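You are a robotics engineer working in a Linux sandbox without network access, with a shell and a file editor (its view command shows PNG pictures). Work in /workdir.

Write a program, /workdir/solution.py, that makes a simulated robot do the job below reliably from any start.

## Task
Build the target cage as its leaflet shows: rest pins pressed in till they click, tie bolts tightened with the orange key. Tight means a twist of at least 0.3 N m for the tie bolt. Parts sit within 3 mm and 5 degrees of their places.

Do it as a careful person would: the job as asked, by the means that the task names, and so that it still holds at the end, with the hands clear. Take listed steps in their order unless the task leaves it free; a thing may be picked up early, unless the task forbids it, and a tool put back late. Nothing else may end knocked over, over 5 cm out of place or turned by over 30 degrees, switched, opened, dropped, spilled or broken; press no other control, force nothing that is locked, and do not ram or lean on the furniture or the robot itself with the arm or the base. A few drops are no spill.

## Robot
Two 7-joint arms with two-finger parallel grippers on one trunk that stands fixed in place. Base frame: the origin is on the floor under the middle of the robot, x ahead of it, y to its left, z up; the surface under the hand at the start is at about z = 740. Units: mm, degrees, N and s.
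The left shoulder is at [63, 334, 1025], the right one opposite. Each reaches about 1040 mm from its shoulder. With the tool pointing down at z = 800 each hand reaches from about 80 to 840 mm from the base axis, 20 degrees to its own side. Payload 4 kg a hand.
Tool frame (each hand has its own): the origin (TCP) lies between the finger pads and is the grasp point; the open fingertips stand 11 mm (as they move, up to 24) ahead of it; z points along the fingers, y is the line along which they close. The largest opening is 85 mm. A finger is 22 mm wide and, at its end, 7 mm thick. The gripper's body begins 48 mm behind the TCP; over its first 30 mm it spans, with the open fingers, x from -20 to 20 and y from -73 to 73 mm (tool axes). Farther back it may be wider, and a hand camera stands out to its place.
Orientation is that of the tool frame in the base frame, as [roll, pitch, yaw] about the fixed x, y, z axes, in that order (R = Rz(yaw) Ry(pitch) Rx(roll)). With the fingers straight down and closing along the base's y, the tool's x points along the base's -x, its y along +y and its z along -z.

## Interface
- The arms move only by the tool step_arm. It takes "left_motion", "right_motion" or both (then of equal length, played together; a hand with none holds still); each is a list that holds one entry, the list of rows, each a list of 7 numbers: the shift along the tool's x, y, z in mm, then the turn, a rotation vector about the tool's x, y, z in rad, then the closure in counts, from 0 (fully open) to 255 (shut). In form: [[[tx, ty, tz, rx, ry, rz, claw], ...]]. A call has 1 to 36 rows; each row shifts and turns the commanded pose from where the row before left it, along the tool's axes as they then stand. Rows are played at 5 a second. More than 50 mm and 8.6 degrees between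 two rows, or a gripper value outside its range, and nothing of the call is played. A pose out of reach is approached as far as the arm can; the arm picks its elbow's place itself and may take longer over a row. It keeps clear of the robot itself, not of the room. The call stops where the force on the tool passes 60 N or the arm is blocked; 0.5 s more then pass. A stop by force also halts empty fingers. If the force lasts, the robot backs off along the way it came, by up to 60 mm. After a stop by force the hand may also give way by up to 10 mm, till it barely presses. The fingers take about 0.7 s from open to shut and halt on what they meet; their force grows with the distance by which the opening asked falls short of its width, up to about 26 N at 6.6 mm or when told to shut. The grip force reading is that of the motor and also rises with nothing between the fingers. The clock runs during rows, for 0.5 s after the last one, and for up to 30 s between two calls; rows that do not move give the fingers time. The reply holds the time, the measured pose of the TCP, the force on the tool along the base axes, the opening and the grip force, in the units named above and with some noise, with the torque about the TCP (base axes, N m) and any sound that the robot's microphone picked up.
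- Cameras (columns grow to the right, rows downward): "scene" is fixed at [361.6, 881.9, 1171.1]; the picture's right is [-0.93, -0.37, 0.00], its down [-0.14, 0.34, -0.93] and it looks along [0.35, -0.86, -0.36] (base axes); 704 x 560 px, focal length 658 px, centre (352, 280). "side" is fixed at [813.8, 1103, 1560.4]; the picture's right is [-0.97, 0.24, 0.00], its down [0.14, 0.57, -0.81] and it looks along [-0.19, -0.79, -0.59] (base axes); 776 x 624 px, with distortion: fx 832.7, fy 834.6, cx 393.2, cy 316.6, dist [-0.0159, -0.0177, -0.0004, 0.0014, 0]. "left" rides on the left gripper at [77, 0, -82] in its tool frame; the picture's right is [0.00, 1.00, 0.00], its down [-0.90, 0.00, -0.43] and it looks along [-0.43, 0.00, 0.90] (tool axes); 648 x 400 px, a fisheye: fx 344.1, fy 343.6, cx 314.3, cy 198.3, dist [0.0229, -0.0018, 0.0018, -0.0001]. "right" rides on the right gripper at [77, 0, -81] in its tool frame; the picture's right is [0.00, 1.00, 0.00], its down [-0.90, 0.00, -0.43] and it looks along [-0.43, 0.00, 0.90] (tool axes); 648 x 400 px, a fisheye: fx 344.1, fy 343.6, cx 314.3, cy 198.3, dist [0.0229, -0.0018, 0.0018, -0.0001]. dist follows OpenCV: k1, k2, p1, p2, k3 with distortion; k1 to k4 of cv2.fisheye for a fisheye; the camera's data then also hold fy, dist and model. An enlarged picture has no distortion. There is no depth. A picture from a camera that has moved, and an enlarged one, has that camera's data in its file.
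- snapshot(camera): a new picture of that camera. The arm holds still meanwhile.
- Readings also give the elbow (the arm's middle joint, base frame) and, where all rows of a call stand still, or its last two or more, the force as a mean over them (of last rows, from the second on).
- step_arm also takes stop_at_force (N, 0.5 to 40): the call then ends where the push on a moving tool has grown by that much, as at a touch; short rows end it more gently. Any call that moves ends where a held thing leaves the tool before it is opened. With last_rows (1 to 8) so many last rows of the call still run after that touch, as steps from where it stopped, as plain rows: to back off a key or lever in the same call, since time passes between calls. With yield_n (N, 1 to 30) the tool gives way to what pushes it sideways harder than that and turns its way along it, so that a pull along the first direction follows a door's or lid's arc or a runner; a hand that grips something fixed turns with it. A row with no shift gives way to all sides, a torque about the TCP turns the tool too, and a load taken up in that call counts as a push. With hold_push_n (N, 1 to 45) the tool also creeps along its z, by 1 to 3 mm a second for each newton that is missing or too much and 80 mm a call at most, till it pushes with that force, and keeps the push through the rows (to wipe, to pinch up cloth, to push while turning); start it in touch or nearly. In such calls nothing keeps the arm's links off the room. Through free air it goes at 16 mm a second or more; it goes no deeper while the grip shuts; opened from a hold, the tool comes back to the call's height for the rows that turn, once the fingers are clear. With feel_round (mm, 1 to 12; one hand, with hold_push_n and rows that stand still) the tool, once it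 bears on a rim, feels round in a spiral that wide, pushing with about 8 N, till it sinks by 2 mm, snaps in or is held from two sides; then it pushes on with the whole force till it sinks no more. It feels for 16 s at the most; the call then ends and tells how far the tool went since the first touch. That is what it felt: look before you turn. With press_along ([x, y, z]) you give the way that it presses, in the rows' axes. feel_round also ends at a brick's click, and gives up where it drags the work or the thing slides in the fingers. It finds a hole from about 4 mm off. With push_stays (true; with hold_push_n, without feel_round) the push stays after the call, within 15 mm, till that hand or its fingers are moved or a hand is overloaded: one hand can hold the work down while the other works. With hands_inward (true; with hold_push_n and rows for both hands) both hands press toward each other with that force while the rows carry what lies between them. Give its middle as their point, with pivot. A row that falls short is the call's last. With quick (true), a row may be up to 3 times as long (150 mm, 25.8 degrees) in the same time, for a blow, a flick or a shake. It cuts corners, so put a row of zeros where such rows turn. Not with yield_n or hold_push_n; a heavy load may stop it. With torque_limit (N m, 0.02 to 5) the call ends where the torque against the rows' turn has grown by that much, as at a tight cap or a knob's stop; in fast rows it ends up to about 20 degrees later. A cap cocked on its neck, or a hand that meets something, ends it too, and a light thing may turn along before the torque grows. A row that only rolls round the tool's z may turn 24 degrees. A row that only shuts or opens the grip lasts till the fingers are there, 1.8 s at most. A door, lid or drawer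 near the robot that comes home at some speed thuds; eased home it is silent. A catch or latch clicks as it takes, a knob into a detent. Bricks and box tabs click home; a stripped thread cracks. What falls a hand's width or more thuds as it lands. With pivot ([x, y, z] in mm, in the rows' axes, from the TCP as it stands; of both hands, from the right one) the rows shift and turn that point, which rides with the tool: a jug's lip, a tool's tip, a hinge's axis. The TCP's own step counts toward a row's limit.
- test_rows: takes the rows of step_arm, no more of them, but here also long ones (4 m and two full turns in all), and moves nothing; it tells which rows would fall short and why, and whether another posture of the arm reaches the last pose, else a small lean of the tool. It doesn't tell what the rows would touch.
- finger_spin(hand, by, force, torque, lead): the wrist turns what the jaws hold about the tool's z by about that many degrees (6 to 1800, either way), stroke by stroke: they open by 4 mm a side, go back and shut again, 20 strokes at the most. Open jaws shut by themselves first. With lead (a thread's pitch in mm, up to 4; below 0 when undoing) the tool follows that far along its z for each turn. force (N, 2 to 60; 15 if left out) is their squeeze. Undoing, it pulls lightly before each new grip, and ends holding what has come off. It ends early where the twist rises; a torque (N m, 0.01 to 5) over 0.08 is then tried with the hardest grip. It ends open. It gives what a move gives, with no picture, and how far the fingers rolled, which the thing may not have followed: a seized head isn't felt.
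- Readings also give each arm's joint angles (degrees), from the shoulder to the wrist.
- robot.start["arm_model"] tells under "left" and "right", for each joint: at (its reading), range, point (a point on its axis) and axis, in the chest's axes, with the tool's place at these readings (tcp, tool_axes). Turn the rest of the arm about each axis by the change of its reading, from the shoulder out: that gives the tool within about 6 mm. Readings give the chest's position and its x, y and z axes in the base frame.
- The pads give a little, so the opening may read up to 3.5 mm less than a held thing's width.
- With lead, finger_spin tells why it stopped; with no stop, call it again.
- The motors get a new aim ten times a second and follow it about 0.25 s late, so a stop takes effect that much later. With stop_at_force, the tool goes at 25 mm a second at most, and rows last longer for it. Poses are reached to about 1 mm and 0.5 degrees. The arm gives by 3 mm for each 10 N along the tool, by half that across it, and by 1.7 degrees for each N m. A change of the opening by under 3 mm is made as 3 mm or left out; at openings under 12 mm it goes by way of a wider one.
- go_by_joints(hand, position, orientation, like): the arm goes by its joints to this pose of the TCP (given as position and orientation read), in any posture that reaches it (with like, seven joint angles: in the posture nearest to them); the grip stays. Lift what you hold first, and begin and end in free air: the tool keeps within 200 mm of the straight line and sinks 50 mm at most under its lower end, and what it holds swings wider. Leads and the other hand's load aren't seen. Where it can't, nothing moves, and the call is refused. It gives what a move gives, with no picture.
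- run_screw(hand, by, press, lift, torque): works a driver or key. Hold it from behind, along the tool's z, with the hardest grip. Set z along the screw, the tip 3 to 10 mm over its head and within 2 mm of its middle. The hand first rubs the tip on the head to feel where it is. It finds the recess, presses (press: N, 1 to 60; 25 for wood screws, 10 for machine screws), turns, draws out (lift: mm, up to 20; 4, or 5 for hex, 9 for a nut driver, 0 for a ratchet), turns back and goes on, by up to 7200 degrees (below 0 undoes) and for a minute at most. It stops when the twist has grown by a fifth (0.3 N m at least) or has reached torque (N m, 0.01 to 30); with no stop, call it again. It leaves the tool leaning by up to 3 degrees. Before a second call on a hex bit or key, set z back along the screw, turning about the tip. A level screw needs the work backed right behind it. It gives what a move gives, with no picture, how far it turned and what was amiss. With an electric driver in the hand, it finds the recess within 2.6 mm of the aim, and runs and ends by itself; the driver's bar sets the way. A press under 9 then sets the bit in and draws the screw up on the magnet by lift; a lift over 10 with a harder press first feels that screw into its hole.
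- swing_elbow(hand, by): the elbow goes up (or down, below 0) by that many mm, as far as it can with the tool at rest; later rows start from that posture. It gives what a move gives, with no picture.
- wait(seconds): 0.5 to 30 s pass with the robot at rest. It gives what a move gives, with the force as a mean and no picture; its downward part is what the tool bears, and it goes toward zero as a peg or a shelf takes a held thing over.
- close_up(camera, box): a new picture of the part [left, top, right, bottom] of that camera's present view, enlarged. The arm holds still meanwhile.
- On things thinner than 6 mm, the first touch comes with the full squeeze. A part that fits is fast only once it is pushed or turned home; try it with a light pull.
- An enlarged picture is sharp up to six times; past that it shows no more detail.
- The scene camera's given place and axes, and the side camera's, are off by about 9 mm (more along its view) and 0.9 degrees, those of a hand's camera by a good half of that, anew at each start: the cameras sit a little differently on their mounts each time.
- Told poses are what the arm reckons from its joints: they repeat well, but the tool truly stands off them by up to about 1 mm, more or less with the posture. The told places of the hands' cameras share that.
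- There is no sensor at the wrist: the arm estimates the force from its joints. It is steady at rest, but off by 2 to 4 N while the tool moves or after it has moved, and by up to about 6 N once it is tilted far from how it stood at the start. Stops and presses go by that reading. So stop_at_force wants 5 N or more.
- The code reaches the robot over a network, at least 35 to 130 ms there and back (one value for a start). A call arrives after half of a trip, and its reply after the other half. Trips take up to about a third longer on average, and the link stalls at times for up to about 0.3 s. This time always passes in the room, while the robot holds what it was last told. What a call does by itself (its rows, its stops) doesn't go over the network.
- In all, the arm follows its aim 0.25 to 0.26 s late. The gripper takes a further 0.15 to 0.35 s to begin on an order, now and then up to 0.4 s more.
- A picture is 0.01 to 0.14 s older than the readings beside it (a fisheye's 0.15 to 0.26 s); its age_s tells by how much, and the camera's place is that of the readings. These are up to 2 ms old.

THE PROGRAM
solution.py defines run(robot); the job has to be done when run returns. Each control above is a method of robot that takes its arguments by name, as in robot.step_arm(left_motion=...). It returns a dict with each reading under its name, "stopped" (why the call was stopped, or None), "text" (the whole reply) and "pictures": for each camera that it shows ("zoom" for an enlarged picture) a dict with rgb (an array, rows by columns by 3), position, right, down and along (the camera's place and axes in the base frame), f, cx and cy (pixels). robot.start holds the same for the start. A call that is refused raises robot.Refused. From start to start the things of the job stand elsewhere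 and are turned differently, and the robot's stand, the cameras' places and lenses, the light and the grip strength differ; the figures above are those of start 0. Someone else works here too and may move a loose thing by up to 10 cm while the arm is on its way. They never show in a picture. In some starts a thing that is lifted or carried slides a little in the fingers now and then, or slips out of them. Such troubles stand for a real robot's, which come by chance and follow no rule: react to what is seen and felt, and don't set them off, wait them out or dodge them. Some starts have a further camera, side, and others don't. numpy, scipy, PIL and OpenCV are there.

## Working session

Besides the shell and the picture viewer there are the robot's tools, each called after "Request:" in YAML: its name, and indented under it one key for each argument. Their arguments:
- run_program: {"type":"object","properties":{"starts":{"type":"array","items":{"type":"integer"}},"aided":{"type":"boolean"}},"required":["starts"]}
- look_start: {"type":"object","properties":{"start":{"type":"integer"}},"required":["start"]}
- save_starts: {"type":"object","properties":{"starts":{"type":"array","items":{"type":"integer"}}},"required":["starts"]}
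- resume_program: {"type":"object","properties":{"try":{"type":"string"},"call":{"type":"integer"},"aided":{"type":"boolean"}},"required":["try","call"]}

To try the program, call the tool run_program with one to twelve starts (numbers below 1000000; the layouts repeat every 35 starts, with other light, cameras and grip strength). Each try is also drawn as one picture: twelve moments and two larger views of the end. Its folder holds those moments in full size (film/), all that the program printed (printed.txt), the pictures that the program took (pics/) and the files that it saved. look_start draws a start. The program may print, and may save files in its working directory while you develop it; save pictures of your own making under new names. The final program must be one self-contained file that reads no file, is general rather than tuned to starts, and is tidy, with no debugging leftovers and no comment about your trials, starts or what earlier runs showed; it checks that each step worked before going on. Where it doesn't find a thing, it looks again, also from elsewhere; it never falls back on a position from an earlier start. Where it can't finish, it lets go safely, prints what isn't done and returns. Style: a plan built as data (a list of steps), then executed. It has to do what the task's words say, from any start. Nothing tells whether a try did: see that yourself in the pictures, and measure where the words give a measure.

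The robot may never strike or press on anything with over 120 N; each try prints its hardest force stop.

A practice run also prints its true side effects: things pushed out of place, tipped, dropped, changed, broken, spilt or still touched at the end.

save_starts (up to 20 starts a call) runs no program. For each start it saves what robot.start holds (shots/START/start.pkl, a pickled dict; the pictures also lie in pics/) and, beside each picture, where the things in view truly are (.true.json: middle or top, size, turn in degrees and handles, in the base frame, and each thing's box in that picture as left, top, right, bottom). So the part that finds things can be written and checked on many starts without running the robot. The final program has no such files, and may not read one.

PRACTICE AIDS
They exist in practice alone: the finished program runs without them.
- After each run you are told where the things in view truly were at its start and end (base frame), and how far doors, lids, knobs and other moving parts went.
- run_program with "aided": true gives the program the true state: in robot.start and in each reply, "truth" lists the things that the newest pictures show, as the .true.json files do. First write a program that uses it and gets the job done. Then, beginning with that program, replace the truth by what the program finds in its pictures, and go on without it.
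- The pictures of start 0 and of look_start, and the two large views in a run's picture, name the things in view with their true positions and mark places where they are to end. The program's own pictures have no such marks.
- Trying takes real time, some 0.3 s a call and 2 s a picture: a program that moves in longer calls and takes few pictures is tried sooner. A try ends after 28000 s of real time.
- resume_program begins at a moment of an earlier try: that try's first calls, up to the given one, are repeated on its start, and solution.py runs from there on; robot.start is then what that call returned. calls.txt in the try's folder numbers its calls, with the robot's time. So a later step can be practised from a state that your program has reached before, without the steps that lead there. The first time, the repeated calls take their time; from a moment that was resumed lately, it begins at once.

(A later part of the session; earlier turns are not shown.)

```bash
cd /workdir; cat src/j_handling.py
```

```text
# ---------------------------------------------------------------- taking and putting

SIGHT_HEIGHT = 14.0
FEELERS = [np.zeros(3), np.zeros(3), *(1.2 * level(np.array([0, 180, 90, 270]))), *(2.2 * level(np.array([45, 225, 135, 315])))]
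HOME_WITHIN = 2.5


def around(kind, T, margin=8.0):
    """Points that a picture has to take in to show the thing."""
    return np.vstack([carry(T, kind.shape.hull[::3]) + margin * np.array(way) for way in itertools.product((1, -1), repeat=3)])


def hover_over(kind, T, tool):
    """The tool lifted clear of the part, which it then sees between its fingers."""
    top, tips = carry(T, kind.shape.hull)[:, 2].max(), carry(tool, hand_shape(30).hull)[:, 2].min()
    return raised(tool, np.clip(top + 14 - tips, 32, 70))


def close_fit(bench, thing, T, view):
    """The fit, to one view from close by, of a part that rests about at T; it may be turned a little, or lean."""
    kind, screens = thing.kind, bench.screens([thing])
    prior = spread(3, 0.5 if kind is PIN else 1.0, 2, 8)
    fit = max((fit_shape(kind.shape, T, [view], prior, reach, screens) for reach in (3.0, 7.0)), key=Fit.weight)
    if fit.merit > 0.82:
        return fit
    T = shifted(T, fit.pose[:3, 3] - T[:3, 3])
    middle, sight = pose(carry(T, kind.signs[0][1].hull.mean(0))), unit(T[:3, 3] - view.eye)
    spins = turns("z", (0,) if kind.is_round and off_plumb(T) < 10 else (-7, 7, -14, 14))
    guesses = [middle @ spin @ inverse(middle) @ T for spin in spins] + [T @ double for double in kind.doubles if kind is POST]
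    fit = max([fit, *(fit_shape(kind.shape, guess, [view], prior, 3.0, screens) for guess in guesses)], key=Fit.weight)
    if fit.merit > 0.78:
        return fit
    guesses = tipped(kind, fit.pose, (-4, 4, -12, 12, -25, 25)) + [shifted(fit.pose, sight * far) for far in (-8, -4, 4, 8)]
    other = max((fit_shape(kind.shape, guess, [view], spread(4, 4, 6, 10), 3.0, screens) for guess in guesses), key=Fit.weight)
    sunk = bench.table - lowest(kind, other.pose)
    other = fit_shape(kind.shape, shifted(other.pose, sight * sunk / sight[2] * (sunk > -5)), [view], prior, 2.0, screens)
    return other if other.merit > fit.merit + 0.05 and other.count > fit.count else fit


def differ(A, B, mm, degrees):
    return distance(A, B) > mm or np.degrees(np.linalg.norm(twist_between(A, B)[3:])) > degrees


class Handler(Lookout):
    """Takes parts and puts them in places, with a look before each and a look after."""

    def __init__(self, robot):
        super().__init__(robot)
        self.focus, self.bad_takes = None, []

    def go(self, arm, goal, opening=None):
        if not self.travel(arm, goal, opening):
            raise Trouble(f"the {arm.name} arm can't get there")

    def is_bad(self, move):
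        """Whether much the same take has gone wrong before."""
        return any(arm is move.arm and not differ(move.take, T, 12, 14) for arm, T in self.bad_takes)

    def can_do(self, move):
        """Whether the arm can follow the whole move from where it is."""
        arm, kind, goal, width = move.arm, move.thing.kind, pose_of(move.place), move.hold.grip.width
        if self.is_bad(move):
            return False
        hover, relief = hover_over(kind, move.thing.pose, move.take), self.relief([move.thing])
        sight = raised(move.put, entry_depth(relief, kind, goal) + SIGHT_HEIGHT)
        points = np.vstack([hand_points(width), carry(inverse(move.put) @ goal, kind.shape.skin(7.0))])
        onward = route(arm, move.take, sight, relief, points, self.bench.table + LOWEST_TRAVEL)
        return bool(onward and self.can_reach(arm, hover, move.opening, [move.take, *onward[1], move.put]))

    def study(self, arm, points, holder, without):
        """Pictures of the points and of the holder, whose pose is brought up to date; gives them and that pose as seen."""
        views = [arm.look(points)]
        if arm.load:
            self.fit_load(arm, views[0])
        if holder is None:
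            return views, np.eye(4)
        views.append(arm.look(carry(holder.pose, holder.kind.shape.hull)))
        shown = [thing for thing in self.bench.family(holder) if thing is not without and thing.kind is not PIN]
        shape = assembly(holder.kind, [(thing.kind, thing.local) for thing in shown if thing is not holder])
        fit = fit_shape(shape, holder.pose, views, spread(3, 0.7, 0.25, 2), 4.0, self.bench.screens(shown))
        if DEBUG: DEBUG("holder", holder.kind.name, fit.merit, fit.count, fit.shown, fit.pose[:3, 3] - holder.pose[:3, 3], yaw_of(fit.pose), lean(fit.pose), shape, fit.pose)
        if fit.merit > 0.55:
            holder.pose = upright((*fit.pose[:2, 3], holder.pose[2, 3]), yaw_of(fit.pose))
            return views, fit.pose
        if fit.shown > 60:
            raise Trouble(f"the {holder.kind.name} is not where it was")
        return views, holder.pose

    def fit_load(self, arm, view):
        """Finds how the thing sits in the fingers; it may have slid or swung between the pads."""
        thing, tool = arm.load, view.screens[0][1]
        pivot = pose((0, 0, finger_tip(arm.opening) - 8))

        def best(held, swings, slides, sides, reach):
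            prior = known_to((reach / 2, 1.0, reach / 2), (0.7, reach, 0.7), tool[:3, :3])
            guesses = [tool @ pose(shift) @ pivot @ turn("y", swing) @ inverse(pivot) @ held
                       for swing, *shift in itertools.product(swings, slides[:3], sides, slides)]
            return max((fit_shape(thing.kind.shape, guess, [view], prior, reach) for guess in guesses), key=Fit.weight)

        fit = best(arm.held, (0, -3, 3) if thing.kind is PIN else [0], [0], (0, -1, 1), 1.6 if thing.kind is PIN else 2.5)
        side = (inverse(tool) @ fit.pose - arm.held)[1, 3]
        for doubtful, swings, slides in ((0.6 if thing.kind is PIN else 0.82, (0, -6, 6), (0, -4, 4)),
                                         (0.6, range(-60, 61, 10), (0, -8, 8, -16, 16))):
            if fit.merit < doubtful:
                other = best(arm.held, swings, slides, [side], 4.0)
                fit = other if other.merit > 0.68 and other.weight() > 1.3 * fit.weight() else fit
        if thing.kind is POST and fit.merit < 0.7:
            others = [best(arm.held @ spin, [0], [0], [side], 2.5) for spin in turns("z", (-30, -15, 15, 30))]
            fit = max([fit, *(other for other in others if other.merit > 0.7)], key=Fit.weight)
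        if DEBUG: DEBUG("load", thing.kind.name, fit.merit, fit.count, twist_between(arm.held, inverse(tool) @ fit.pose) * (1, 1, 1, 57.3, 57.3, 57.3), thing.kind.shape, fit.pose)
        if fit.merit > 0.6:
            arm.held = inverse(tool) @ fit.pose
        thing.pose = tool @ arm.held

    def grasp(self, move):
        """Shuts the fingers on the thing. False if a close look shows that it lies otherwise than the move supposed."""
        arm, thing, hold = move.arm, move.thing, move.hold
        kind, width, self.focus = thing.kind, hold.grip.width, thing.pose[:3, 3]
        self.go(arm, hover_over(kind, thing.pose, move.take), move.opening)
        fit = close_fit(self.bench, thing, thing.pose, arm.look(around(kind, thing.pose)))
        if DEBUG: DEBUG("take", kind.name, arm.name, hold.tilt, fit.merit, fit.count, twist_between(thing.pose, fit.pose) * (1, 1, 1, 57.3, 57.3, 57.3), kind.shape, fit.pose)
        if fit.merit < 0.6:
            self.bench.things.remove(thing)
            raise Trouble(f"the {kind.name} is not where it was")
        thing.pose = standing(fit.pose)
        take = hold.tool(kind, thing.pose)
        if take is None or differ(take, move.take, 6, 14) or \
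                room_cost(self.relief([thing]), take, width, move.opening - width - 3) == np.inf:
            return False
        self.bad_takes.append((arm, take))
        arm.glide(between(arm.aim, raised(take, arm.aim[2, 3] - take[2, 3])))
        if not arm.creep(take, TOUCH + 1, 4.0) and arm.tool[2, 3] > take[2, 3] + 1:
            if DEBUG: DEBUG("early", arm.reading["stopped"], arm.force, arm.tool[:3, 3] - take[:3, 3])
            arm.rise(4)
            arm.creep(take, TOUCH + 4, 3.0)
        if arm.tool[2, 3] > take[2, 3] + 3:
            raise Trouble(f"something is in the way of the fingers at the {kind.name}")
        arm.grip(SHUT)
        if DEBUG: DEBUG("grip", arm.opening, arm.tool[:3, 3] - take[:3, 3])
        if not -3.6 < arm.opening - width < 2.0:
            raise Trouble(f"the fingers did not get the {kind.name}")
        self.bad_takes.pop()
        arm.load, arm.held = thing, hold.held(thing.pose, arm.tool)
        return True

    def take(self, move):
        if not self.grasp(move):
            return False
        arm, thing = move.arm, move.thing
        depth = entry_depth(self.relief([thing]), thing.kind, thing.pose)
        thing.local, thing.holder, thing.seated = thing.pose, None, False
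        if not arm.creep(raised(arm.tool, depth + 5), 20, 5.0):
            raise Trouble(f"the {thing.kind.name} does not come away: {arm.reading['stopped']}")
        return True

    def can_put(self, arm, place, relief):
        tool = raised(pose_of(place) @ inverse(arm.held), 2.5)
        return np.isfinite(posture_costs(arm, tool[None], 30)[0] + room_cost(relief, tool, arm.opening, RELEASE_PLAY))

    def hover_with(self, arm, places):
        """Brings what the arm holds over the first of the places that it can; gives that place."""
        relief = self.relief([arm.load])
        for place in itertools.islice((place for place in places if self.can_put(arm, place, relief)), 8):
            entry = entry_depth(relief, arm.load.kind, pose_of(place))
            sight = raised(pose_of(place) @ inverse(arm.held), entry + SIGHT_HEIGHT)
            if not differ(sight, arm.aim, 20, 12):
                arm.glide(between(arm.aim, sight, 10, 3))
            elif not self.travel(arm, sight):
                continue
            return place, entry
        raise Trouble(f"the {arm.load.kind.name} can't be brought to its place as it sits in the fingers")

    def put(self, arm, places):
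        """Sets what the arm holds down in one of the places, the first if it can, and lets go; it feels round about if need be."""
        thing, feelers = arm.load, list(FEELERS)
        for _ in range(len(FEELERS) + 4):
            (holder, local), entry = self.hover_with(arm, places)
            self.focus = arm.tool[:3, 3]
            _, seen = self.study(arm, around(thing.kind, arm.tool @ arm.held), holder, thing)
            tool = seen @ local @ inverse(arm.held)
            if differ(raised(tool, entry + SIGHT_HEIGHT), arm.tool, 8, 2.5) or \
                    not self.can_put(arm, (holder, local), self.relief([thing])):
                continue
            tool = shifted(tool, carry(turn("z", tool_angles(tool)[0]), feelers.pop(0)))
            if self.lower(arm, tool, entry, thing.kind is PIN and holder is self.bench.the(PLATE)):
                thing.holder, thing.local = holder, local
                self.let_go(arm)
                return self.inspect(arm, thing, local)
            arm.creep(raised(tool, entry + SIGHT_HEIGHT), 20, 5.0)
            if not feelers or holder is None:
                break
        raise Trouble(f"the {thing.kind.name} does not go into its place")

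    def lower(self, arm, tool, entry, clicks):
        """Lowers what the arm holds to this tool pose; False if it meets something on the way, or nothing there."""
        arm.heard = ""
        arm.glide(between(arm.aim, raised(tool, entry + 3), 8))
        arm.creep(raised(tool, -3), TOUCH, 2.0 if entry < 30 else 3.0)
        height = arm.tool[2, 3] - tool[2, 3]
        if DEBUG: first = height
        if -4 < height < entry - 2.5 and (clicks or height > 1.5):
            arm.push(tool[2, 3] - np.arange(2, 27 if clicks else 7, 4))
            height = arm.tool[2, 3] - tool[2, 3]
        if DEBUG: DEBUG("lower", entry, first, height, arm.tool[:2, 3] - tool[:2, 3], arm.force, arm.heard)
        if not arm.holds():
            raise Trouble(f"the {arm.load.kind.name} has left the fingers")
        return "snap" in arm.heard if clicks else -4 < height < SPIGOT / 2

    def let_go(self, arm):
        thing, arm.load = arm.load, None
        arm.play([raised(arm.aim, max(0.0, arm.tool[2, 3] - arm.aim[2, 3]))])
        arm.grip(arm.opening + RELEASE_PLAY + 0.5)
        arm.glide(between(arm.aim, hover_over(thing.kind, thing.pose, arm.aim), 15))

    def inspect(self, arm, thing, local):
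        """Looks whether the thing is home at this pose in its holder; if it is not, it counts as loose."""
        kind, holder = thing.kind, thing.holder
        views, seen = self.study(arm, around(kind, thing.pose), holder, thing)
        in_cage = holder is self.bench.the(PLATE)
        if in_cage:
            prior, screens = spread(1.2, 0.7 if kind is PIN else 2.0, 3, 8), self.bench.screens([thing])
            home, high = (fit_shape(kind.shape, raised(seen @ local, z), views[:1], prior, 3.5, screens) for z in (0, SPIGOT))
            fit = high if high.merit > home.merit + 0.05 else home
        else:
            fit = close_fit(self.bench, thing, seen @ local, views[0])
        error = twist_between(seen @ local, fit.pose)
        if DEBUG: DEBUG("inspect", kind.name, fit.merit, fit.count, error * (1, 1, 1, 57.3, 57.3, 57.3), kind.shape, fit.pose)
        clicked = in_cage and kind is PIN and "snap" in arm.heard
        if fit.merit < (0.35 if clicked else 0.55):
            self.bench.things.remove(thing)
            raise Trouble(f"the {kind.name} is not where it was put")
        thing.local = inverse(seen) @ fit.pose
        spin = turn("z", -np.degrees(error[5]) * np.sign(local[2, 2]) * kind.is_round)
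        if clicked or (in_cage and not differ(thing.local @ spin, local, HOME_WITHIN, 4.5)):
            thing.local, thing.seated = local, True
        elif holder is None or in_cage or differ(thing.local @ spin, local, 8, 20):
            thing.local, thing.holder = standing(thing.pose), None

    def carry_out(self, move, places):
        if self.take(move):
            move.thing.stops += move.place[0] is not self.bench.the(PLATE) and move.thing.kind is not KEY
            self.put(move.arm, [move.place, *places])

    def aside(self, thing):
        """Where the thing can wait: lists of places, the better list first."""
        return [places for places in (free_holes(self.bench, thing.kind), free_spots(self.bench, thing)) if places]

    def free_hand(self, arm):
        """After a trouble: lays aside what the arm still holds, and lifts the hand clear."""
        thing = arm.load
        if thing and not arm.holds():
            self.focus, arm.load = arm.tool[:3, 3], None
            self.bench.things.remove(thing)
        for places in self.aside(thing) if arm.load else ():
            thing.pose = arm.tool @ arm.held
            with contextlib.suppress(Trouble):
                return self.put(arm, places)
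            if not arm.holds():
                return self.free_hand(arm)
        if arm.load:
            self.set_down(arm)
        if arm.asked_opening == SHUT:
            arm.grip(min(max(arm.opening, 20) + TAKE_PLAY, WIDE_OPEN))
        arm.rise(40)

    def withdraw(self):
        """Leaves both hands empty and clear of the bench."""
        for arm in self.arms if self.home is not None else ():
            with contextlib.suppress(Trouble):
                if arm.asked_opening == SHUT:
                    self.free_hand(arm)
                self.park(arm)

    def set_down(self, arm):
        """The last resort: lowers what the arm holds onto a free spot in whatever way it hangs, and lets go."""
        thing = arm.load
        thing.pose = arm.tool @ arm.held
        for place in free_spots(self.bench, thing)[::2]:
            T = shifted(thing.pose, pose_of(place)[:3, 3] - middle_of(thing.kind, thing.pose))
            tool = raised(T @ inverse(arm.held), entry_depth(self.relief([thing]), thing.kind, T))
            with contextlib.suppress(Trouble):
                if self.travel(arm, raised(tool, 20)):
                    break
        arm.creep(raised(arm.aim, self.bench.table - arm.aim[2, 3]), TOUCH, 3.0)
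        self.focus, thing.pose = arm.tool[:3, 3], arm.tool @ arm.held
        self.let_go(arm)
        self.bench.things.remove(thing)
```

```bash
cd /workdir; cat src/k_building.py src/l_tightening.py src/m_plan.py
```

```text
# ---------------------------------------------------------------- building the cage

AWKWARD, HOPELESS = 1.8, 20.0       # costs of moves


class Builder(Handler):
    """Chooses the moves that bring each part to its seat."""

    def __init__(self, robot):
        super().__init__(robot)
        self.efforts = {}

    def seats(self):
        """(kind, seat) in the leaflet's order; within each of its steps, the seats farthest from the robot come first."""
        return [(kind, seat) for kind, seats in CAGE
                for seat in sorted(seats, key=lambda seat: -np.linalg.norm((self.home @ seat)[:2, 3]))]

    def places(self, k):
        return places_at(self.bench.the(PLATE), *self.seats[k])

    def arm_costs(self):
        return [(arm, 0.0 if arm is self.active else 0.5) for arm in self.usable]

    def options(self, thing, places, count):
        return list(itertools.islice(moves(self.bench, self.arm_costs(), thing, places), count))

    def least_cost(self, bench, thing, places, without=()):
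        move = next(moves(bench, [(arm, 0.0) for arm in self.usable], thing, places, without), None)
        return move.cost if move else HOPELESS

    def outlook(self, k):
        """The bench as it will be when seat k is due, but for the parts that lie about."""
        plate, rack = self.bench.the(PLATE), self.bench.the(RACK)
        later = {KEY, *(kind for kind, _ in self.seats[k:])} - {self.seats[k][0]}
        staying = [thing for thing in self.bench.things if not thing.kind.grips or (thing.holder is rack and thing.kind in later)]
        return Bench(staying + [Thing(kind, seat, plate) for kind, seat in self.seats[:k]], self.bench.table)

    def effort(self, thing, k):
        """What it will cost to bring the thing straight to seat k."""
        key = k, thing.kind, (thing.local * (10, 10, 10, 0.3)).astype(int).tobytes()
        if key not in self.efforts:
            self.efforts[key] = self.least_cost(self.outlook(k), thing, self.places(k))
        return self.efforts[key]

    def allot(self, things, numbers):
        """(effort, thing, seat number) for the best way to share out these seats among the things."""
        efforts = np.array([[self.effort(thing, k) for k in numbers] for thing in things]).reshape(len(things), len(numbers))
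        return [(efforts[i, j], things[i], numbers[j]) for i, j in zip(*linear_sum_assignment(efforts))]

    def via(self, thing, stops, onward, limit):
        """(move, the stops) for the best move to one of the stops, if it and the onward cost from there keep the limit."""
        rests, totals = {}, []
        for move in self.options(thing, stops, 600):
            key = move.place[1].round(1).tobytes()
            if move.cost > min([limit] + [total + 0.5 for total, _ in totals]) or (key not in rests and len(rests) > 60):
                break
            if key not in rests:
                rests[key] = onward(Thing(thing.kind, *move.place[::-1]))
            totals.append((move.cost + rests[key], move))
        ranked = [move for total, move in sorted(totals, key=lambda pair: pair[0]) if total < limit]
        move = next(filter(self.can_do, ranked[:30]), None)
        return move and (move, [move.place, *(other.place for other in ranked)])

    def stage(self, thing, onward, limit=HOPELESS):
        """(move, its places) to a stop from which the onward cost is low, or to one from which the thing can be stood up."""
        if thing.stops > 3:
            return None
        holes = free_holes(self.bench, thing.kind)
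        found = self.via(thing, holes, onward, limit) or self.via(thing, free_spots(self.bench, thing), onward, limit)
        if not found and holes and limit > HOPELESS / 2 and off_plumb(thing.pose) > 20:
            found = self.via(thing, free_spots(self.bench, thing),
                             lambda there: self.least_cost(self.bench, there, holes, [thing]), limit)
        return found

    def move_toward(self, thing, places):
        """(move, its places): straight there, else to a stop where the thing can be taken afresh; None if there is none."""
        move = next(filter(self.can_do, self.options(thing, places, 30)), None)
        return (move, places) if move else self.stage(thing, lambda there: self.least_cost(self.bench, there, places, [thing]))

    def clear_round(self, points, spare=()):
        """(move, its places) that takes away the loose part that is nearest to any of the points."""
        def gap(thing):
            return np.linalg.norm((carry(thing.pose, thing.kind.shape.skin(7.0))[:, None] - points)[..., :2], axis=-1).min()

        lasts = {kind: k for k, (kind, _) in enumerate(self.seats)}
        near = [thing for thing in self.bench.loose() if thing not in spare and thing.kind in lasts and gap(thing) < 90]
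        for thing in sorted(near, key=gap):
            def onward(there):
                return self.effort(there, lasts[there.kind]) + 3 * (gap(there) < 90)

            if found := self.stage(thing, onward):
                return found
        return None

    def next_move(self, k):
        """(move, its places): first for any part that the growing cage would put out of reach, then for seat k."""
        loose, kind = self.bench.loose(), self.seats[k][0]
        due = {other: [j for j in range(k, len(self.seats)) if self.seats[j][0] is other] for other, _ in self.seats[k:]}
        for other, numbers in due.items():
            for effort, thing, j in self.allot([thing for thing in loose if thing.kind is other], numbers):
                if effort > AWKWARD and (found := self.stage(thing, functools.partial(self.effort, k=j), effort - 0.8)):
                    return found
        parts, ranked = [thing for thing in loose if thing.kind is kind], []
        for thing in parts:
            rest = sum(entry[0] for entry in self.allot([other for other in parts if other is not thing], due[kind][1:]))
            ranked += [(move.cost + rest, move) for move in self.options(thing, self.places(k), 20)]
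        move = next(filter(self.can_do, [move for _, move in sorted(ranked, key=lambda pair: pair[0])[:50]]), None)
        if move:
            return move, self.places(k)
        for thing in parts:
            if found := self.move_toward(thing, self.places(k)):
                return found
        found = self.clear_round(np.array([thing.pose[:3, 3] for thing in parts] + [pose_of(self.places(k)[0])[:3, 3]]))
        if not found:
            raise Trouble(f"there is no way to bring a {kind.name} to its seat")
        return found

    def is_seated(self, k):
        thing = self.bench.occupant(self.bench.the(PLATE), self.seats[k][1])
        return thing is not None and thing.seated

    def install(self, k):
        """One more move toward having a part home in seat k; what was merely found there is seen from close by, or set in anew."""
        (kind, seat), plate, places = self.seats[k], self.bench.the(PLATE), self.places(k)
        thing = self.bench.occupant(plate, seat)
        if thing is None:
            return self.carry_out(*self.next_move(k))
        local = min((local for _, local in places), key=lambda T: np.linalg.norm(twist_between(T, thing.local)[3:]))
        move = next(filter(self.can_do, self.options(thing, [(plate, local)], 30)), None)
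        if move is None:
            raise Trouble(f"the {kind.name} in the cage is out of reach")
        if kind is PIN:
            return self.carry_out(move, places)
        self.go(move.arm, hover_over(kind, thing.pose, move.take), move.opening)
        return self.inspect(move.arm, thing, local)


# ---------------------------------------------------------------- tightening

KEY_TIP = np.array([0.0, 0.0, -KEY_LENGTH])
KEY_STRAIN = 0.72       # the most at which an arm can still turn the key plumb
THREAD_PITCH = 1.25
TIGHT, FIRM = 0.37, 0.5     # N m: the least twist that counts, with a margin for the reading, and the twist aimed at


def key_strains(arm, tops):
    """How hard it is for the arm to hold the key plumb on bolt heads at these points."""
    ahead = level(azimuth(tops - arm.shoulder))
    tools = np.zeros((*tops.shape[:-1], 4, 4))
    tools[..., :3, 0], tools[..., :3, 2], tools[..., :3, 3] = ahead, -UP, tops + UP * (KEY_LENGTH + 14)
    return arm.strain(tools)


def sweep(start, goal):
    """The poses through which the plate slides."""
    twist = twist_between(start, goal)
    count = int(max(distance(start, goal) / 5, np.degrees(abs(twist[5])))) + 2
    return np.array([twisted(start, s * twist) for s in np.linspace(0, 1, count)])


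def slides(bench, goals, home):
    """The sweeps to those of the goals that the cage can slide to without meeting anything or leaving the table."""
    plate = bench.the(PLATE)
    relief, border = bench.relief(bench.family(plate)), ConvexHull(np.vstack(bench.ground)[:, :2]).equations
    for goal in goals:
        if (border[:, :2] @ goal[:2, 3] + border[:, 2]).max() < -30:
            poses = sweep(plate.pose, goal)
            points = place_points(poses, PLATE.shape.skin(9.0))
            snug = np.array([min(distance(T, home), distance(T, plate.pose)) < 40 for T in poses])
            heights = np.where(snug[:, None], relief.height(points, 0), relief.height(points, 2))
            if heights[1:].max() < bench.table + 1:
                yield poses


class Fitter(Builder):
    """Tightens the bolts; for that the cage may have to be slid nearer, and back again."""

    def key_takes(self, arm):
        """Ways for the arm to draw the key from the rack with the fingers plumb."""
        key = self.bench.the(KEY)
        places = [(key.holder, key.local)]
        return list(itertools.islice(moves(self.bench, [(arm, 0.0)], key, places, tilts=[0.0]), 4))

    def key_is_home(self):
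        return self.bench.the(KEY).holder is self.bench.the(RACK)

    def stow_key(self):
        key, places = self.bench.the(KEY), free_holes(self.bench, KEY)
        if self.active.load is key:
            return self.put(self.active, places)
        found = self.move_toward(key, places) or self.clear_round(key.pose[None, :3, 3], [key])
        if found is None:
            raise Trouble("there is no way to bring the key to the rack")
        return self.carry_out(*found)

    def hold_for_slide(self, poses):
        """A move that takes the cage by a bar and follows the plate through these poses; None if there is none."""
        steps, options = poses[np.linspace(0, len(poses) - 1, 9).astype(int)] @ inverse(poses[0]), []
        surroundings = self.relief(self.bench.family(self.bench.the(PLATE)))
        for bar in self.bench.all(LONG_BAR) + self.bench.all(SHORT_BAR):
            relief = self.relief([bar])
            for hold, take, _ in ways_to_take(bar.kind, bar.pose):
                room = room_cost(relief, take, hold.grip.width, TAKE_PLAY) + 3 * hold.grip.cost + 2 * (bar.kind is SHORT_BAR)
                if np.isfinite(room) and surroundings.gap(place_points(steps @ take, hand_points(40)), 1).min() > 0:
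                    options += [Move(cost + room + posture_costs(arm, steps @ take, 50).max(), arm, bar, hold, take, None,
                                     steps[-1] @ take, hold.grip.width + TAKE_PLAY) for arm, cost in self.arm_costs()]
        for move in sorted((move for move in options if np.isfinite(move.cost)), key=lambda move: move.cost)[:12]:
            hover, onward = hover_over(move.thing.kind, move.thing.pose, move.take), [*(steps @ move.take), raised(move.put, 50)]
            if not self.is_bad(move) and self.can_reach(move.arm, hover, move.opening, onward):
                return move
        return None

    def slide_cage(self, goals):
        """Slides the cage over the table to the first of the goals that it can."""
        plate = self.bench.the(PLATE)
        for poses in itertools.islice(slides(self.bench, goals, self.home), 0, 40, 4):
            if move := self.hold_for_slide(poses):
                break
        else:
            raise Trouble("there is no way to slide the cage")
        arm, bar, start = move.arm, move.thing, plate.pose
        if DEBUG: DEBUG("slide", arm.name, bar.kind.name, move.hold.grip.point, move.hold.tilt, move.cost, twist_between(start, poses[-1]) * (1, 1, 1, 57.3, 57.3, 57.3))
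        if self.grasp(move):
            before, arm.load = arm.tool, None
            if arm.play(list(poses @ inverse(start) @ arm.aim), stop_at_force=PUSH_LIMIT):
                arm.play([arm.aim] * 2)
            if DEBUG: DEBUG("slid", arm.force, arm.reading["stopped"], twist_between(arm.aim, arm.tool) * (1, 1, 1, 57.3, 57.3, 57.3))
            moved = arm.tool @ inverse(before) @ start
            plate.pose, arm.load = upright((*moved[:2, 3], start[2, 3]), yaw_of(moved)), bar
            self.focus = plate.pose[:3, 3]
            arm.play([arm.tool])
            self.let_go(arm)
            check_fixture(self.bench, plate, [arm.look()])
            self.study(arm, around(bar.kind, bar.pose), plate, None)

    def bring_near(self, bolt, arms):
        """Slides the cage to where one of the arms reaches this bolt, and as many of the other slack ones as may be."""
        plate = self.bench.the(PLATE)
        ways = list(itertools.product(np.arange(0.0, 360, 8), np.arange(15.0, 300, 15), range(-45, 46, 15)))
        goals = np.array([shifted(plate.pose, level(angle) * length) @ turn("z", spin) for angle, length, spin in ways])
        tops = place_points(goals, np.array([other.local[:3, 3] for other in [bolt, *self.bench.all(BOLT)] if not other.tight]))
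        strains = np.array([key_strains(arm, tops) for arm in arms]).reshape(len(arms), *tops.shape[:2])
        costs = np.sum(5 * (strains > KEY_STRAIN - 0.1), 2) + 3 * np.minimum(strains, 1).max(2) ** 2
        costs = np.where(strains[..., 0] < KEY_STRAIN - 0.06, costs, np.inf).min(0, initial=np.inf)
        costs += [length / 80 + abs(spin) / 30 for _, length, spin in ways]
        self.slide_cage(goals[np.argsort(costs)[:np.isfinite(costs).sum()]])

    def cage_is_home(self):
        return not differ(self.bench.the(PLATE).pose, self.home, 20, 8)

    def slide_cage_home(self):
        plate = self.bench.the(PLATE)
        goals = [shifted(self.home, level(angle) * length) for length in (0, 4, 8, 12) for angle in np.arange(0.0, 360, 45)]
        goals += [shifted(T, level(angle) * length) for T in sweep(self.home, plate.pose)[:-8:4]
                  for length in (0, 15, 30) for angle in np.arange(0.0, 360, 45)]
        self.slide_cage(goals)

    def is_tight(self, seat):
        bolt = self.bench.occupant(self.bench.the(PLATE), seat)
        return bolt is not None and bolt.tight

    def tighten(self, seat):
        """One more move toward having the bolt in this seat tight."""
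        bolt, key = self.bench.occupant(self.bench.the(PLATE), seat), self.bench.the(KEY)
        top = bolt.pose[None, :3, 3]
        if self.active.load is key and key_strains(self.active, top)[0] < KEY_STRAIN:
            return self.turn_key(self.active, bolt)
        if not self.key_is_home():
            return self.stow_key()
        takes = {arm: ways for arm in self.usable if (ways := self.key_takes(arm))}
        slack = np.array([other.pose[:3, 3] for other in self.bench.all(BOLT) if not other.tight])
        for arm in sorted(takes, key=lambda arm: np.minimum(key_strains(arm, slack), 2).sum()):
            if key_strains(arm, top)[0] < KEY_STRAIN - 0.02 and (move := next(filter(self.can_do, takes[arm]), None)):
                return self.take(move)
        return self.bring_near(bolt, list(takes))

    def set_key(self, arm, bolt):
        """Brings the key's tip just over the bolt's head. False if the key sits askew in the fingers."""
        def over(top, height):
            tool = tool_pose((0, 0, 0), azimuth(top - arm.shoulder))
            return shifted(tool, top + UP * height - carry(tool @ arm.held, KEY_TIP))

        self.focus = bolt.pose[:3, 3]
        sight = over(self.focus, 14)
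        if distance(sight, arm.aim) < 25:
            arm.rise(max(0.0, sight[2, 3] - arm.aim[2, 3]))
            arm.glide(between(arm.aim, sight, 45, 8, arm.heading(arm.aim, present=True), arm.heading(sight)))
        else:
            self.go(arm, sight)
        points = np.vstack([around(KEY, arm.tool @ arm.held), self.focus + 20 * level(np.arange(0.0, 360, 45))])
        views, seen = self.study(arm, points, bolt.holder, bolt)
        fit = fit_shape(BOLT.shape, seen @ bolt.local, views[:1], spread(1.5, 0.7, 0.5, 5), 3.0, self.bench.screens([bolt]))
        if DEBUG: DEBUG("bolt", fit.merit, fit.count, fit.pose[:3, 3] - (seen @ bolt.local)[:3, 3], "tip", carry(arm.held, KEY_TIP), off_plumb(arm.held))
        if np.linalg.norm(carry(arm.held, KEY_TIP)[:2]) > 4 or off_plumb(arm.held) > 4:
            return False
        arm.glide(between(arm.aim, over((fit.pose if fit.merit > 0.5 else seen @ bolt.local)[:3, 3], 6)))
        return True

    @staticmethod
    def roll_key(arm, angle):
        """Turns the key about its shaft; gives the twist that the arm then reads."""
        tip = pose(carry(arm.held, KEY_TIP))
        arm.play([arm.aim @ tip @ turn("z", angle) @ inverse(tip)])
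        return arm.twist

    def try_bolt(self, arm, idle_twist):
        """With the key in the bolt's head: turns on in small steps, as far as the grip allows; gives the twist borne."""
        arm.creep(raised(arm.aim, -10), TOUCH)
        opening, borne = arm.opening, 0.0
        for _ in range(20):
            borne = max(borne, self.roll_key(arm, 3) - idle_twist)
            if DEBUG: DEBUG("roll", arm.twist - idle_twist, arm.opening - opening, arm.force, twist_between(arm.aim, arm.tool)[[2, 5]] * (1, 57.3), arm.reading[arm.name + "_joint angles"][6], arm.reading["stopped"] or "", arm.heard)
            if borne > FIRM or arm.opening > opening + 1.5 or arm.reading["stopped"]:
                break
        for _ in range(4):
            if self.roll_key(arm, -3) - idle_twist < 0.05:
                break
        return borne

    def turn_key(self, arm, bolt):
        if not self.set_key(arm, bolt):
            return self.stow_key()
        self.roll_key(arm, -4)
        if DEBUG: DEBUG("idle", arm.twist)
        idle_twist = self.roll_key(arm, 4)
        if DEBUG: DEBUG("idle", arm.twist)
        reply = arm.take_reading(self.robot.run_screw(hand=arm.name, by=1500, press=10, lift=5, torque=0.45), 1.0)
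        if DEBUG: DEBUG("screw", reply["text"].replace("\n", " | "))
        if not arm.holds():
            raise Trouble("the key has left the fingers")
        sunk = reply.get("turned", 0) / 360 * THREAD_PITCH
        bolt.local = raised(bolt.local, -min(sunk, bolt.local[2, 3] - BOLT_SEATS[0][2, 3] + BOLT_TRAVEL))
        if reply["stopped"] and "no recess" not in reply["stopped"]:
            if DEBUG: DEBUG("ck")
            bolt.tight = self.try_bolt(arm, idle_twist) > TIGHT
        arm.rise(12, 4)


# ---------------------------------------------------------------- the plan

@dataclass
class Step:
    title: str
    is_done: callable
    advance: callable       # one move toward being done
    moves_left: int = 16
    troubles_left: int = 5


def make_plan(fitter):
    """The leaflet's steps in their order."""
    bind, numbers = functools.partial, {id(seat): number for number, (_, seats) in enumerate(CAGE, 2) for seat in seats}
    plan = [Step(f"leaflet step {numbers[id(seat)]}: the {kind.name} at {seat[0, 3]:.0f}, {seat[1, 3]:.0f} on the plate",
                 bind(fitter.is_seated, k), bind(fitter.install, k)) for k, (kind, seat) in enumerate(fitter.seats)]
    plan += [Step(f"tighten the tie bolt at {seat[0, 3]:.0f}, {seat[1, 3]:.0f}", bind(fitter.is_tight, seat), bind(fitter.tighten, seat))
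             for kind, seat in fitter.seats if kind is BOLT]
    return plan + [Step("put the key back", fitter.key_is_home, fitter.stow_key),
                   Step("slide the cage back", fitter.cage_is_home, fitter.slide_cage_home)]


def execute(fitter, plan):
    """Always works on the first step that is not done, so that what comes undone is done again."""
    while step := next((step for step in plan if not step.is_done()), None):
        if not step.moves_left or not step.troubles_left:
            raise Trouble(f"{step.title} fails again and again")
        step.moves_left -= 1
        if DEBUG: DEBUG("step", step.title, fitter)
        try:
            step.advance()
        except Trouble as trouble:
            print(f"{step.title}: {trouble}")
            if DEBUG: DEBUG("trouble", trouble)
            step.troubles_left -= 1
            fitter.free_hand(fitter.active)
            fitter.look_again(fitter.focus)


def run(robot):
    fitter, plan = Fitter(robot), None
    try:
        fitter.survey()
        plan = make_plan(fitter)
        execute(fitter, plan)
    except Trouble as trouble:
        print(f"Giving up: {trouble}")
    fitter.withdraw()
```

```bash
cd /workdir; cat dev/hook.py dev/e9.py dev/lg.sh dev/t27.py dev/t12.py dev/rep.py; cat src/z_debug.py
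```

```text
import pickle as _pk, time as _tm, io as _io
_T0=_tm.time()
def _f(a,n=1): return np.round(np.asarray(a,float),n).tolist()
_LOG=open('log.txt','w') if 'OFFLINE' not in globals() else None
_ST=dict(calls=0,t=0,views=[])
def say(*a,loud=False):
    s=f'[{_tm.time()-_T0:4.0f}|{_tm.process_time():4.0f}|t{_ST["t"]:.0f}|c{_ST["calls"]}|v{len(_ST["views"])-1}] '+' '.join(str(x) for x in a)
    if _LOG: _LOG.write(s+'\n'); _LOG.flush()
    if loud or not _LOG: print(s,flush=True)
_B=[]
def _dbg(k,*a):
    if k=='seat':
        arm,c,T,d=a; say('seat',arm.name,_f(c[:3,3]),_f(np.degrees(twist_between(np.eye(4),c)[3:]),2),'plate',_f(T[:3,3]),_f(yaw_of(T)),_f(lean(T),2),'off',_f(arm.offset),_f(d))
    elif k=='sight': a[0].merit<.9 and say('sight %.2f'%a[0].merit,a[0].count,_f(a[0].pose[:3,3]))
    elif k=='step': _ST['b']=None; _B[:]=[a[1]]; dump(a[1],f'ck{_ST["calls"]}.pkl'); say('STEP',a[0])
    elif k=='ck': dump(_B[0],f'ck{_ST["calls"]}.pkl'); say('CK')
    elif k=='check' and a[2]>.7: pass
    elif k=='trouble':
        say('TROUBLE',a[0]); _B.append(1)
        _ST['troubles']=_ST.get('troubles',0)+1
        if _ST['troubles']>MAXT: raise Trouble('dev stop')
    elif isinstance(k,str):
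        if len(a)>2 and isinstance(a[-2],Shape):
            sh,T=a[-2:]; a=a[:-2]; n=len(_ST['views'])-1
            if k!='holder': _ST.setdefault('fits',[]).append((n-(k=='inspect' and _ST.get('two',0)==n),k,a[0],T))
            else: _ST['two']=n; _ST.setdefault('fits',[]).append((n,k,(a[0],[(x.name,l) for x,l in _B[0].bench.contents(_B[0].bench.the(_KINDS[a[0]]))]),T))
            c=carry(T,(sh.hull.max(0)+sh.hull.min(0))/2 if k!='holder' else (0,0,-7)); tr=[t for t in _ST.get('truth',[]) if np.linalg.norm(t['centre']-c)<25]
            if tr:
                t=min(tr,key=lambda t:np.linalg.norm(t['centre']-c)); a=(*a,'| err',_f(c-t['centre']),t['yaw'],t['tilt'])
        say(k,*[_f(x,2) if isinstance(x,(np.ndarray,float,np.floating)) else x for x in a])
DEBUG=_dbg
_look=Arm.look
def look(self,points=None):
    v=_look(self,points); _ST['views'].append((self.name,v.pose,v.screens[0][1],self.opening,_ST['calls'])); return v
Arm.look=look
_review=review
def review(bench,views,outward,thorough):
    _review(bench,views,outward,thorough); say('review',len(views),thorough,{k.name:bench.missing(k) for k in (RACK,LEAFLET,STAND,*PARTS) if bench.missing(k)})
_KINDS={k.name:k for k in (PLATE,RACK,STAND,TRAY,LEAFLET,UNSEEN,*PARTS)}
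class _Spy:
    def __init__(s,r): s._r=r; s.start=r.start; s.Refused=r.Refused
    def __getattr__(s,n):
        f=getattr(s._r,n)
        def g(*a,**k):
            _ST['calls']+=1; r=f(*a,**k); _ST['t']=r.get('t',_ST['t'])
            if r.get('truth'): _ST['truth']=r['truth']['things'] if isinstance(r['truth'],dict) else r['truth']
            if r.get('heard') or (r.get('stopped') and 'stop_at_force' not in k): say('  !',n,r.get('heard'),r.get('stopped'))
            if n=='test_rows' and 'every row is in reach' not in r['text']: say('  test_rows:',r['text'][:130].replace('\n',' | '))
            return r
        return g
class _P(_pk.Pickler):
    def persistent_id(s,o):
        if isinstance(o,Kind): return ('kind',o.name)
        if isinstance(o,_Spy): return ('robot',)
        if isinstance(o,View): return ('view',{k:v for k,v in o.__dict__.items() if k in('pose','focal','centre','lens','size')})
        if isinstance(o,Thing) : return ('thing',id(o),o.__dict__) if id(o) not in s.seen and not s.seen.add(id(o)) else ('thing',id(o),None)
        if isinstance(o,(Arm,Bench)): return ('obj',type(o).__name__,id(o),o.__dict__ if id(o) not in s.seen and not s.seen.add(id(o)) else None)
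def dump(b,name):
    for a in b.arms: a.reading={k:v for k,v in a.reading.items() if k!='pictures'}
    with open(name,'wb') as f: p=_P(f); p.seen=set(); p.dump(({k:v for k,v in b.__dict__.items() if k not in('efforts','seats')},_ST))
def restore(name,robot,cls):
    objs={}
    class U(_pk.Unpickler):
        def persistent_load(s,i):
            if i[0]=='kind': return _KINDS[i[1]]
            if i[0]=='robot': return robot
            if i[0]=='view': v=View.__new__(View); v.__dict__.update(i[1]); v.screens=[]; return v
            c,k,d=(Thing,i[1],i[2]) if i[0]=='thing' else (globals()[i[1]],i[2],i[3])
            o=objs.setdefault(k,c.__new__(c))
            if d is not None: o.__dict__.update(d)
            return o
    d,st=U(open(name,'rb')).load(); b=cls.__new__(cls); b.__dict__.update(d); b.efforts={}; b.__dict__.pop('seats',0); _ST.update(st); return b
def run(robot):
    robot=_Spy(robot)
    b=restore(RESUME,robot,Fitter) if RESUME else Fitter(robot)
    if RESUME: _ST['troubles']=0
    try:
        if not RESUME: b.survey()
        execute(b,make_plan(b))
        b.withdraw()
    except Trouble as t: say('GIVE UP',t,loud=True)
    finally: dump(b,'bench.pkl'); say('end',loud=True)
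RESUME=None
MAXT=6
#!/bin/bash
# lg.sh RUN from to  (robot seconds)
cut -c1-230 runs/$1/log.txt | grep -v test_rows | sed 's/^\[ *[0-9]*| *[0-9]*|/[/; s/, / /g; s/leaflet step //' | awk -v a=${2:-0} -v b=${3:-99999} '{t=substr($1,3)+0; if(t>=a&&t<=b)print}'
from rep import *
import sys
from rep import _ST,_KINDS
ims=[]
for spec in sys.argv[3:]:
    name,ks=spec.split(':'); r=Run(name)
    fits={(n,k):(name,T) for n,k,name,T in _ST['fits'] if k!='holder'}
    for k in map(int,ks.split(',')):
        v=r.view(k)
        nm,T=next(f for (n,_),f in fits.items() if n==k)
        im=overlay(v,[(_KINDS[nm].shape,T)])
        cv2.putText(im,name[9:]+':'+str(k),(5,25),0,.8,(255,0,255),2); ims.append(cv2.resize(im,(648,648*im.shape[0]//im.shape[1])))
        print(k,nm,v.focal[0],T[:3,3].round(1),'lean %.1f'%lean(T),tool_angles(v.tool).round(0),v.arm.name)
mont(ims,'/workdir/v/a.png',int(sys.argv[1]),float(sys.argv[2]))
from rep import *
r=Run(sys.argv[1]); ks=[int(k) for k in sys.argv[2].split(',')]
r.show(ks,int(sys.argv[3]) if len(sys.argv)>3 else 2,float(sys.argv[4]) if len(sys.argv)>4 else 1,things=False)
from tools import *
import lay
OFFLINE=1
load(globals(),'zz'); exec(open('/workdir/dev/hook.py').read())
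import json,types,time
from PIL import Image
def pic(f):
    d=json.load(open(f[:-4]+'.json')); d['rgb']=np.array(Image.open(f).convert('RGB')); return d
class Run:
    def __init__(s,d,name='bench.pkl'):
        s.d=sorted(glob.glob(f'/workdir/runs/{d}'+('' if 'start' in d else '*')))[0]; s.n=int(s.d.split('start')[1])
        s.L=restore(s.d+'/'+name,None,Fitter); s.b=s.L.bench; s.arms={a.name:a for a in s.L.arms}
        st=[f for f in (s.d+'/bench.pkl',) if os.path.exists(f)]
        if st and name!='bench.pkl': restore(st[0],None,Lookout)
        s.views=list(_ST['views'])
        fs=[f for f in sorted(glob.glob(s.d+'/pics/*.png'),key=lambda f:int(os.path.basename(f).split('_')[0])) if not os.path.basename(f).startswith('000')]
        s.files=[None]*(len(s.views)-len(fs))+fs
    def view(s,k):
        name,cam,tool,op,c=s.views[k]; p=pic(s.files[k]); v=View(p,cam,[(hand_shape(round(op)),tool)]); v.rgb=p['rgb']; v.tool=tool; v.arm=s.arms[name]; return v
    def show(s,ks,cols=2,scale=1,out='/workdir/v/a.png',more=(),things=True):
        ims=[]
        for k in ks:
            v=s.view(k); im=np.ascontiguousarray(v.rgb[...,::-1])
            for t in s.b.things*things:
                if t.kind is not UNSEEN: im=overlay(v,[t.body],s.b.screens([t]),im=im)
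            if more: im=overlay(v,more,im=im)
            cv2.putText(im,str(k),(5,25),0,.8,(255,0,255),2); ims.append(im)
        mont(ims,out,cols,scale)
    def table(s):
        for t in s.b.things: print('%-10s'%t.kind.name,t.pose[:3,3].round(1),'yaw %.0f lean %.0f'%(yaw_of(t.pose),lean(t.pose)),t.holder.kind.name if t.holder else '')

DEBUG = None
```

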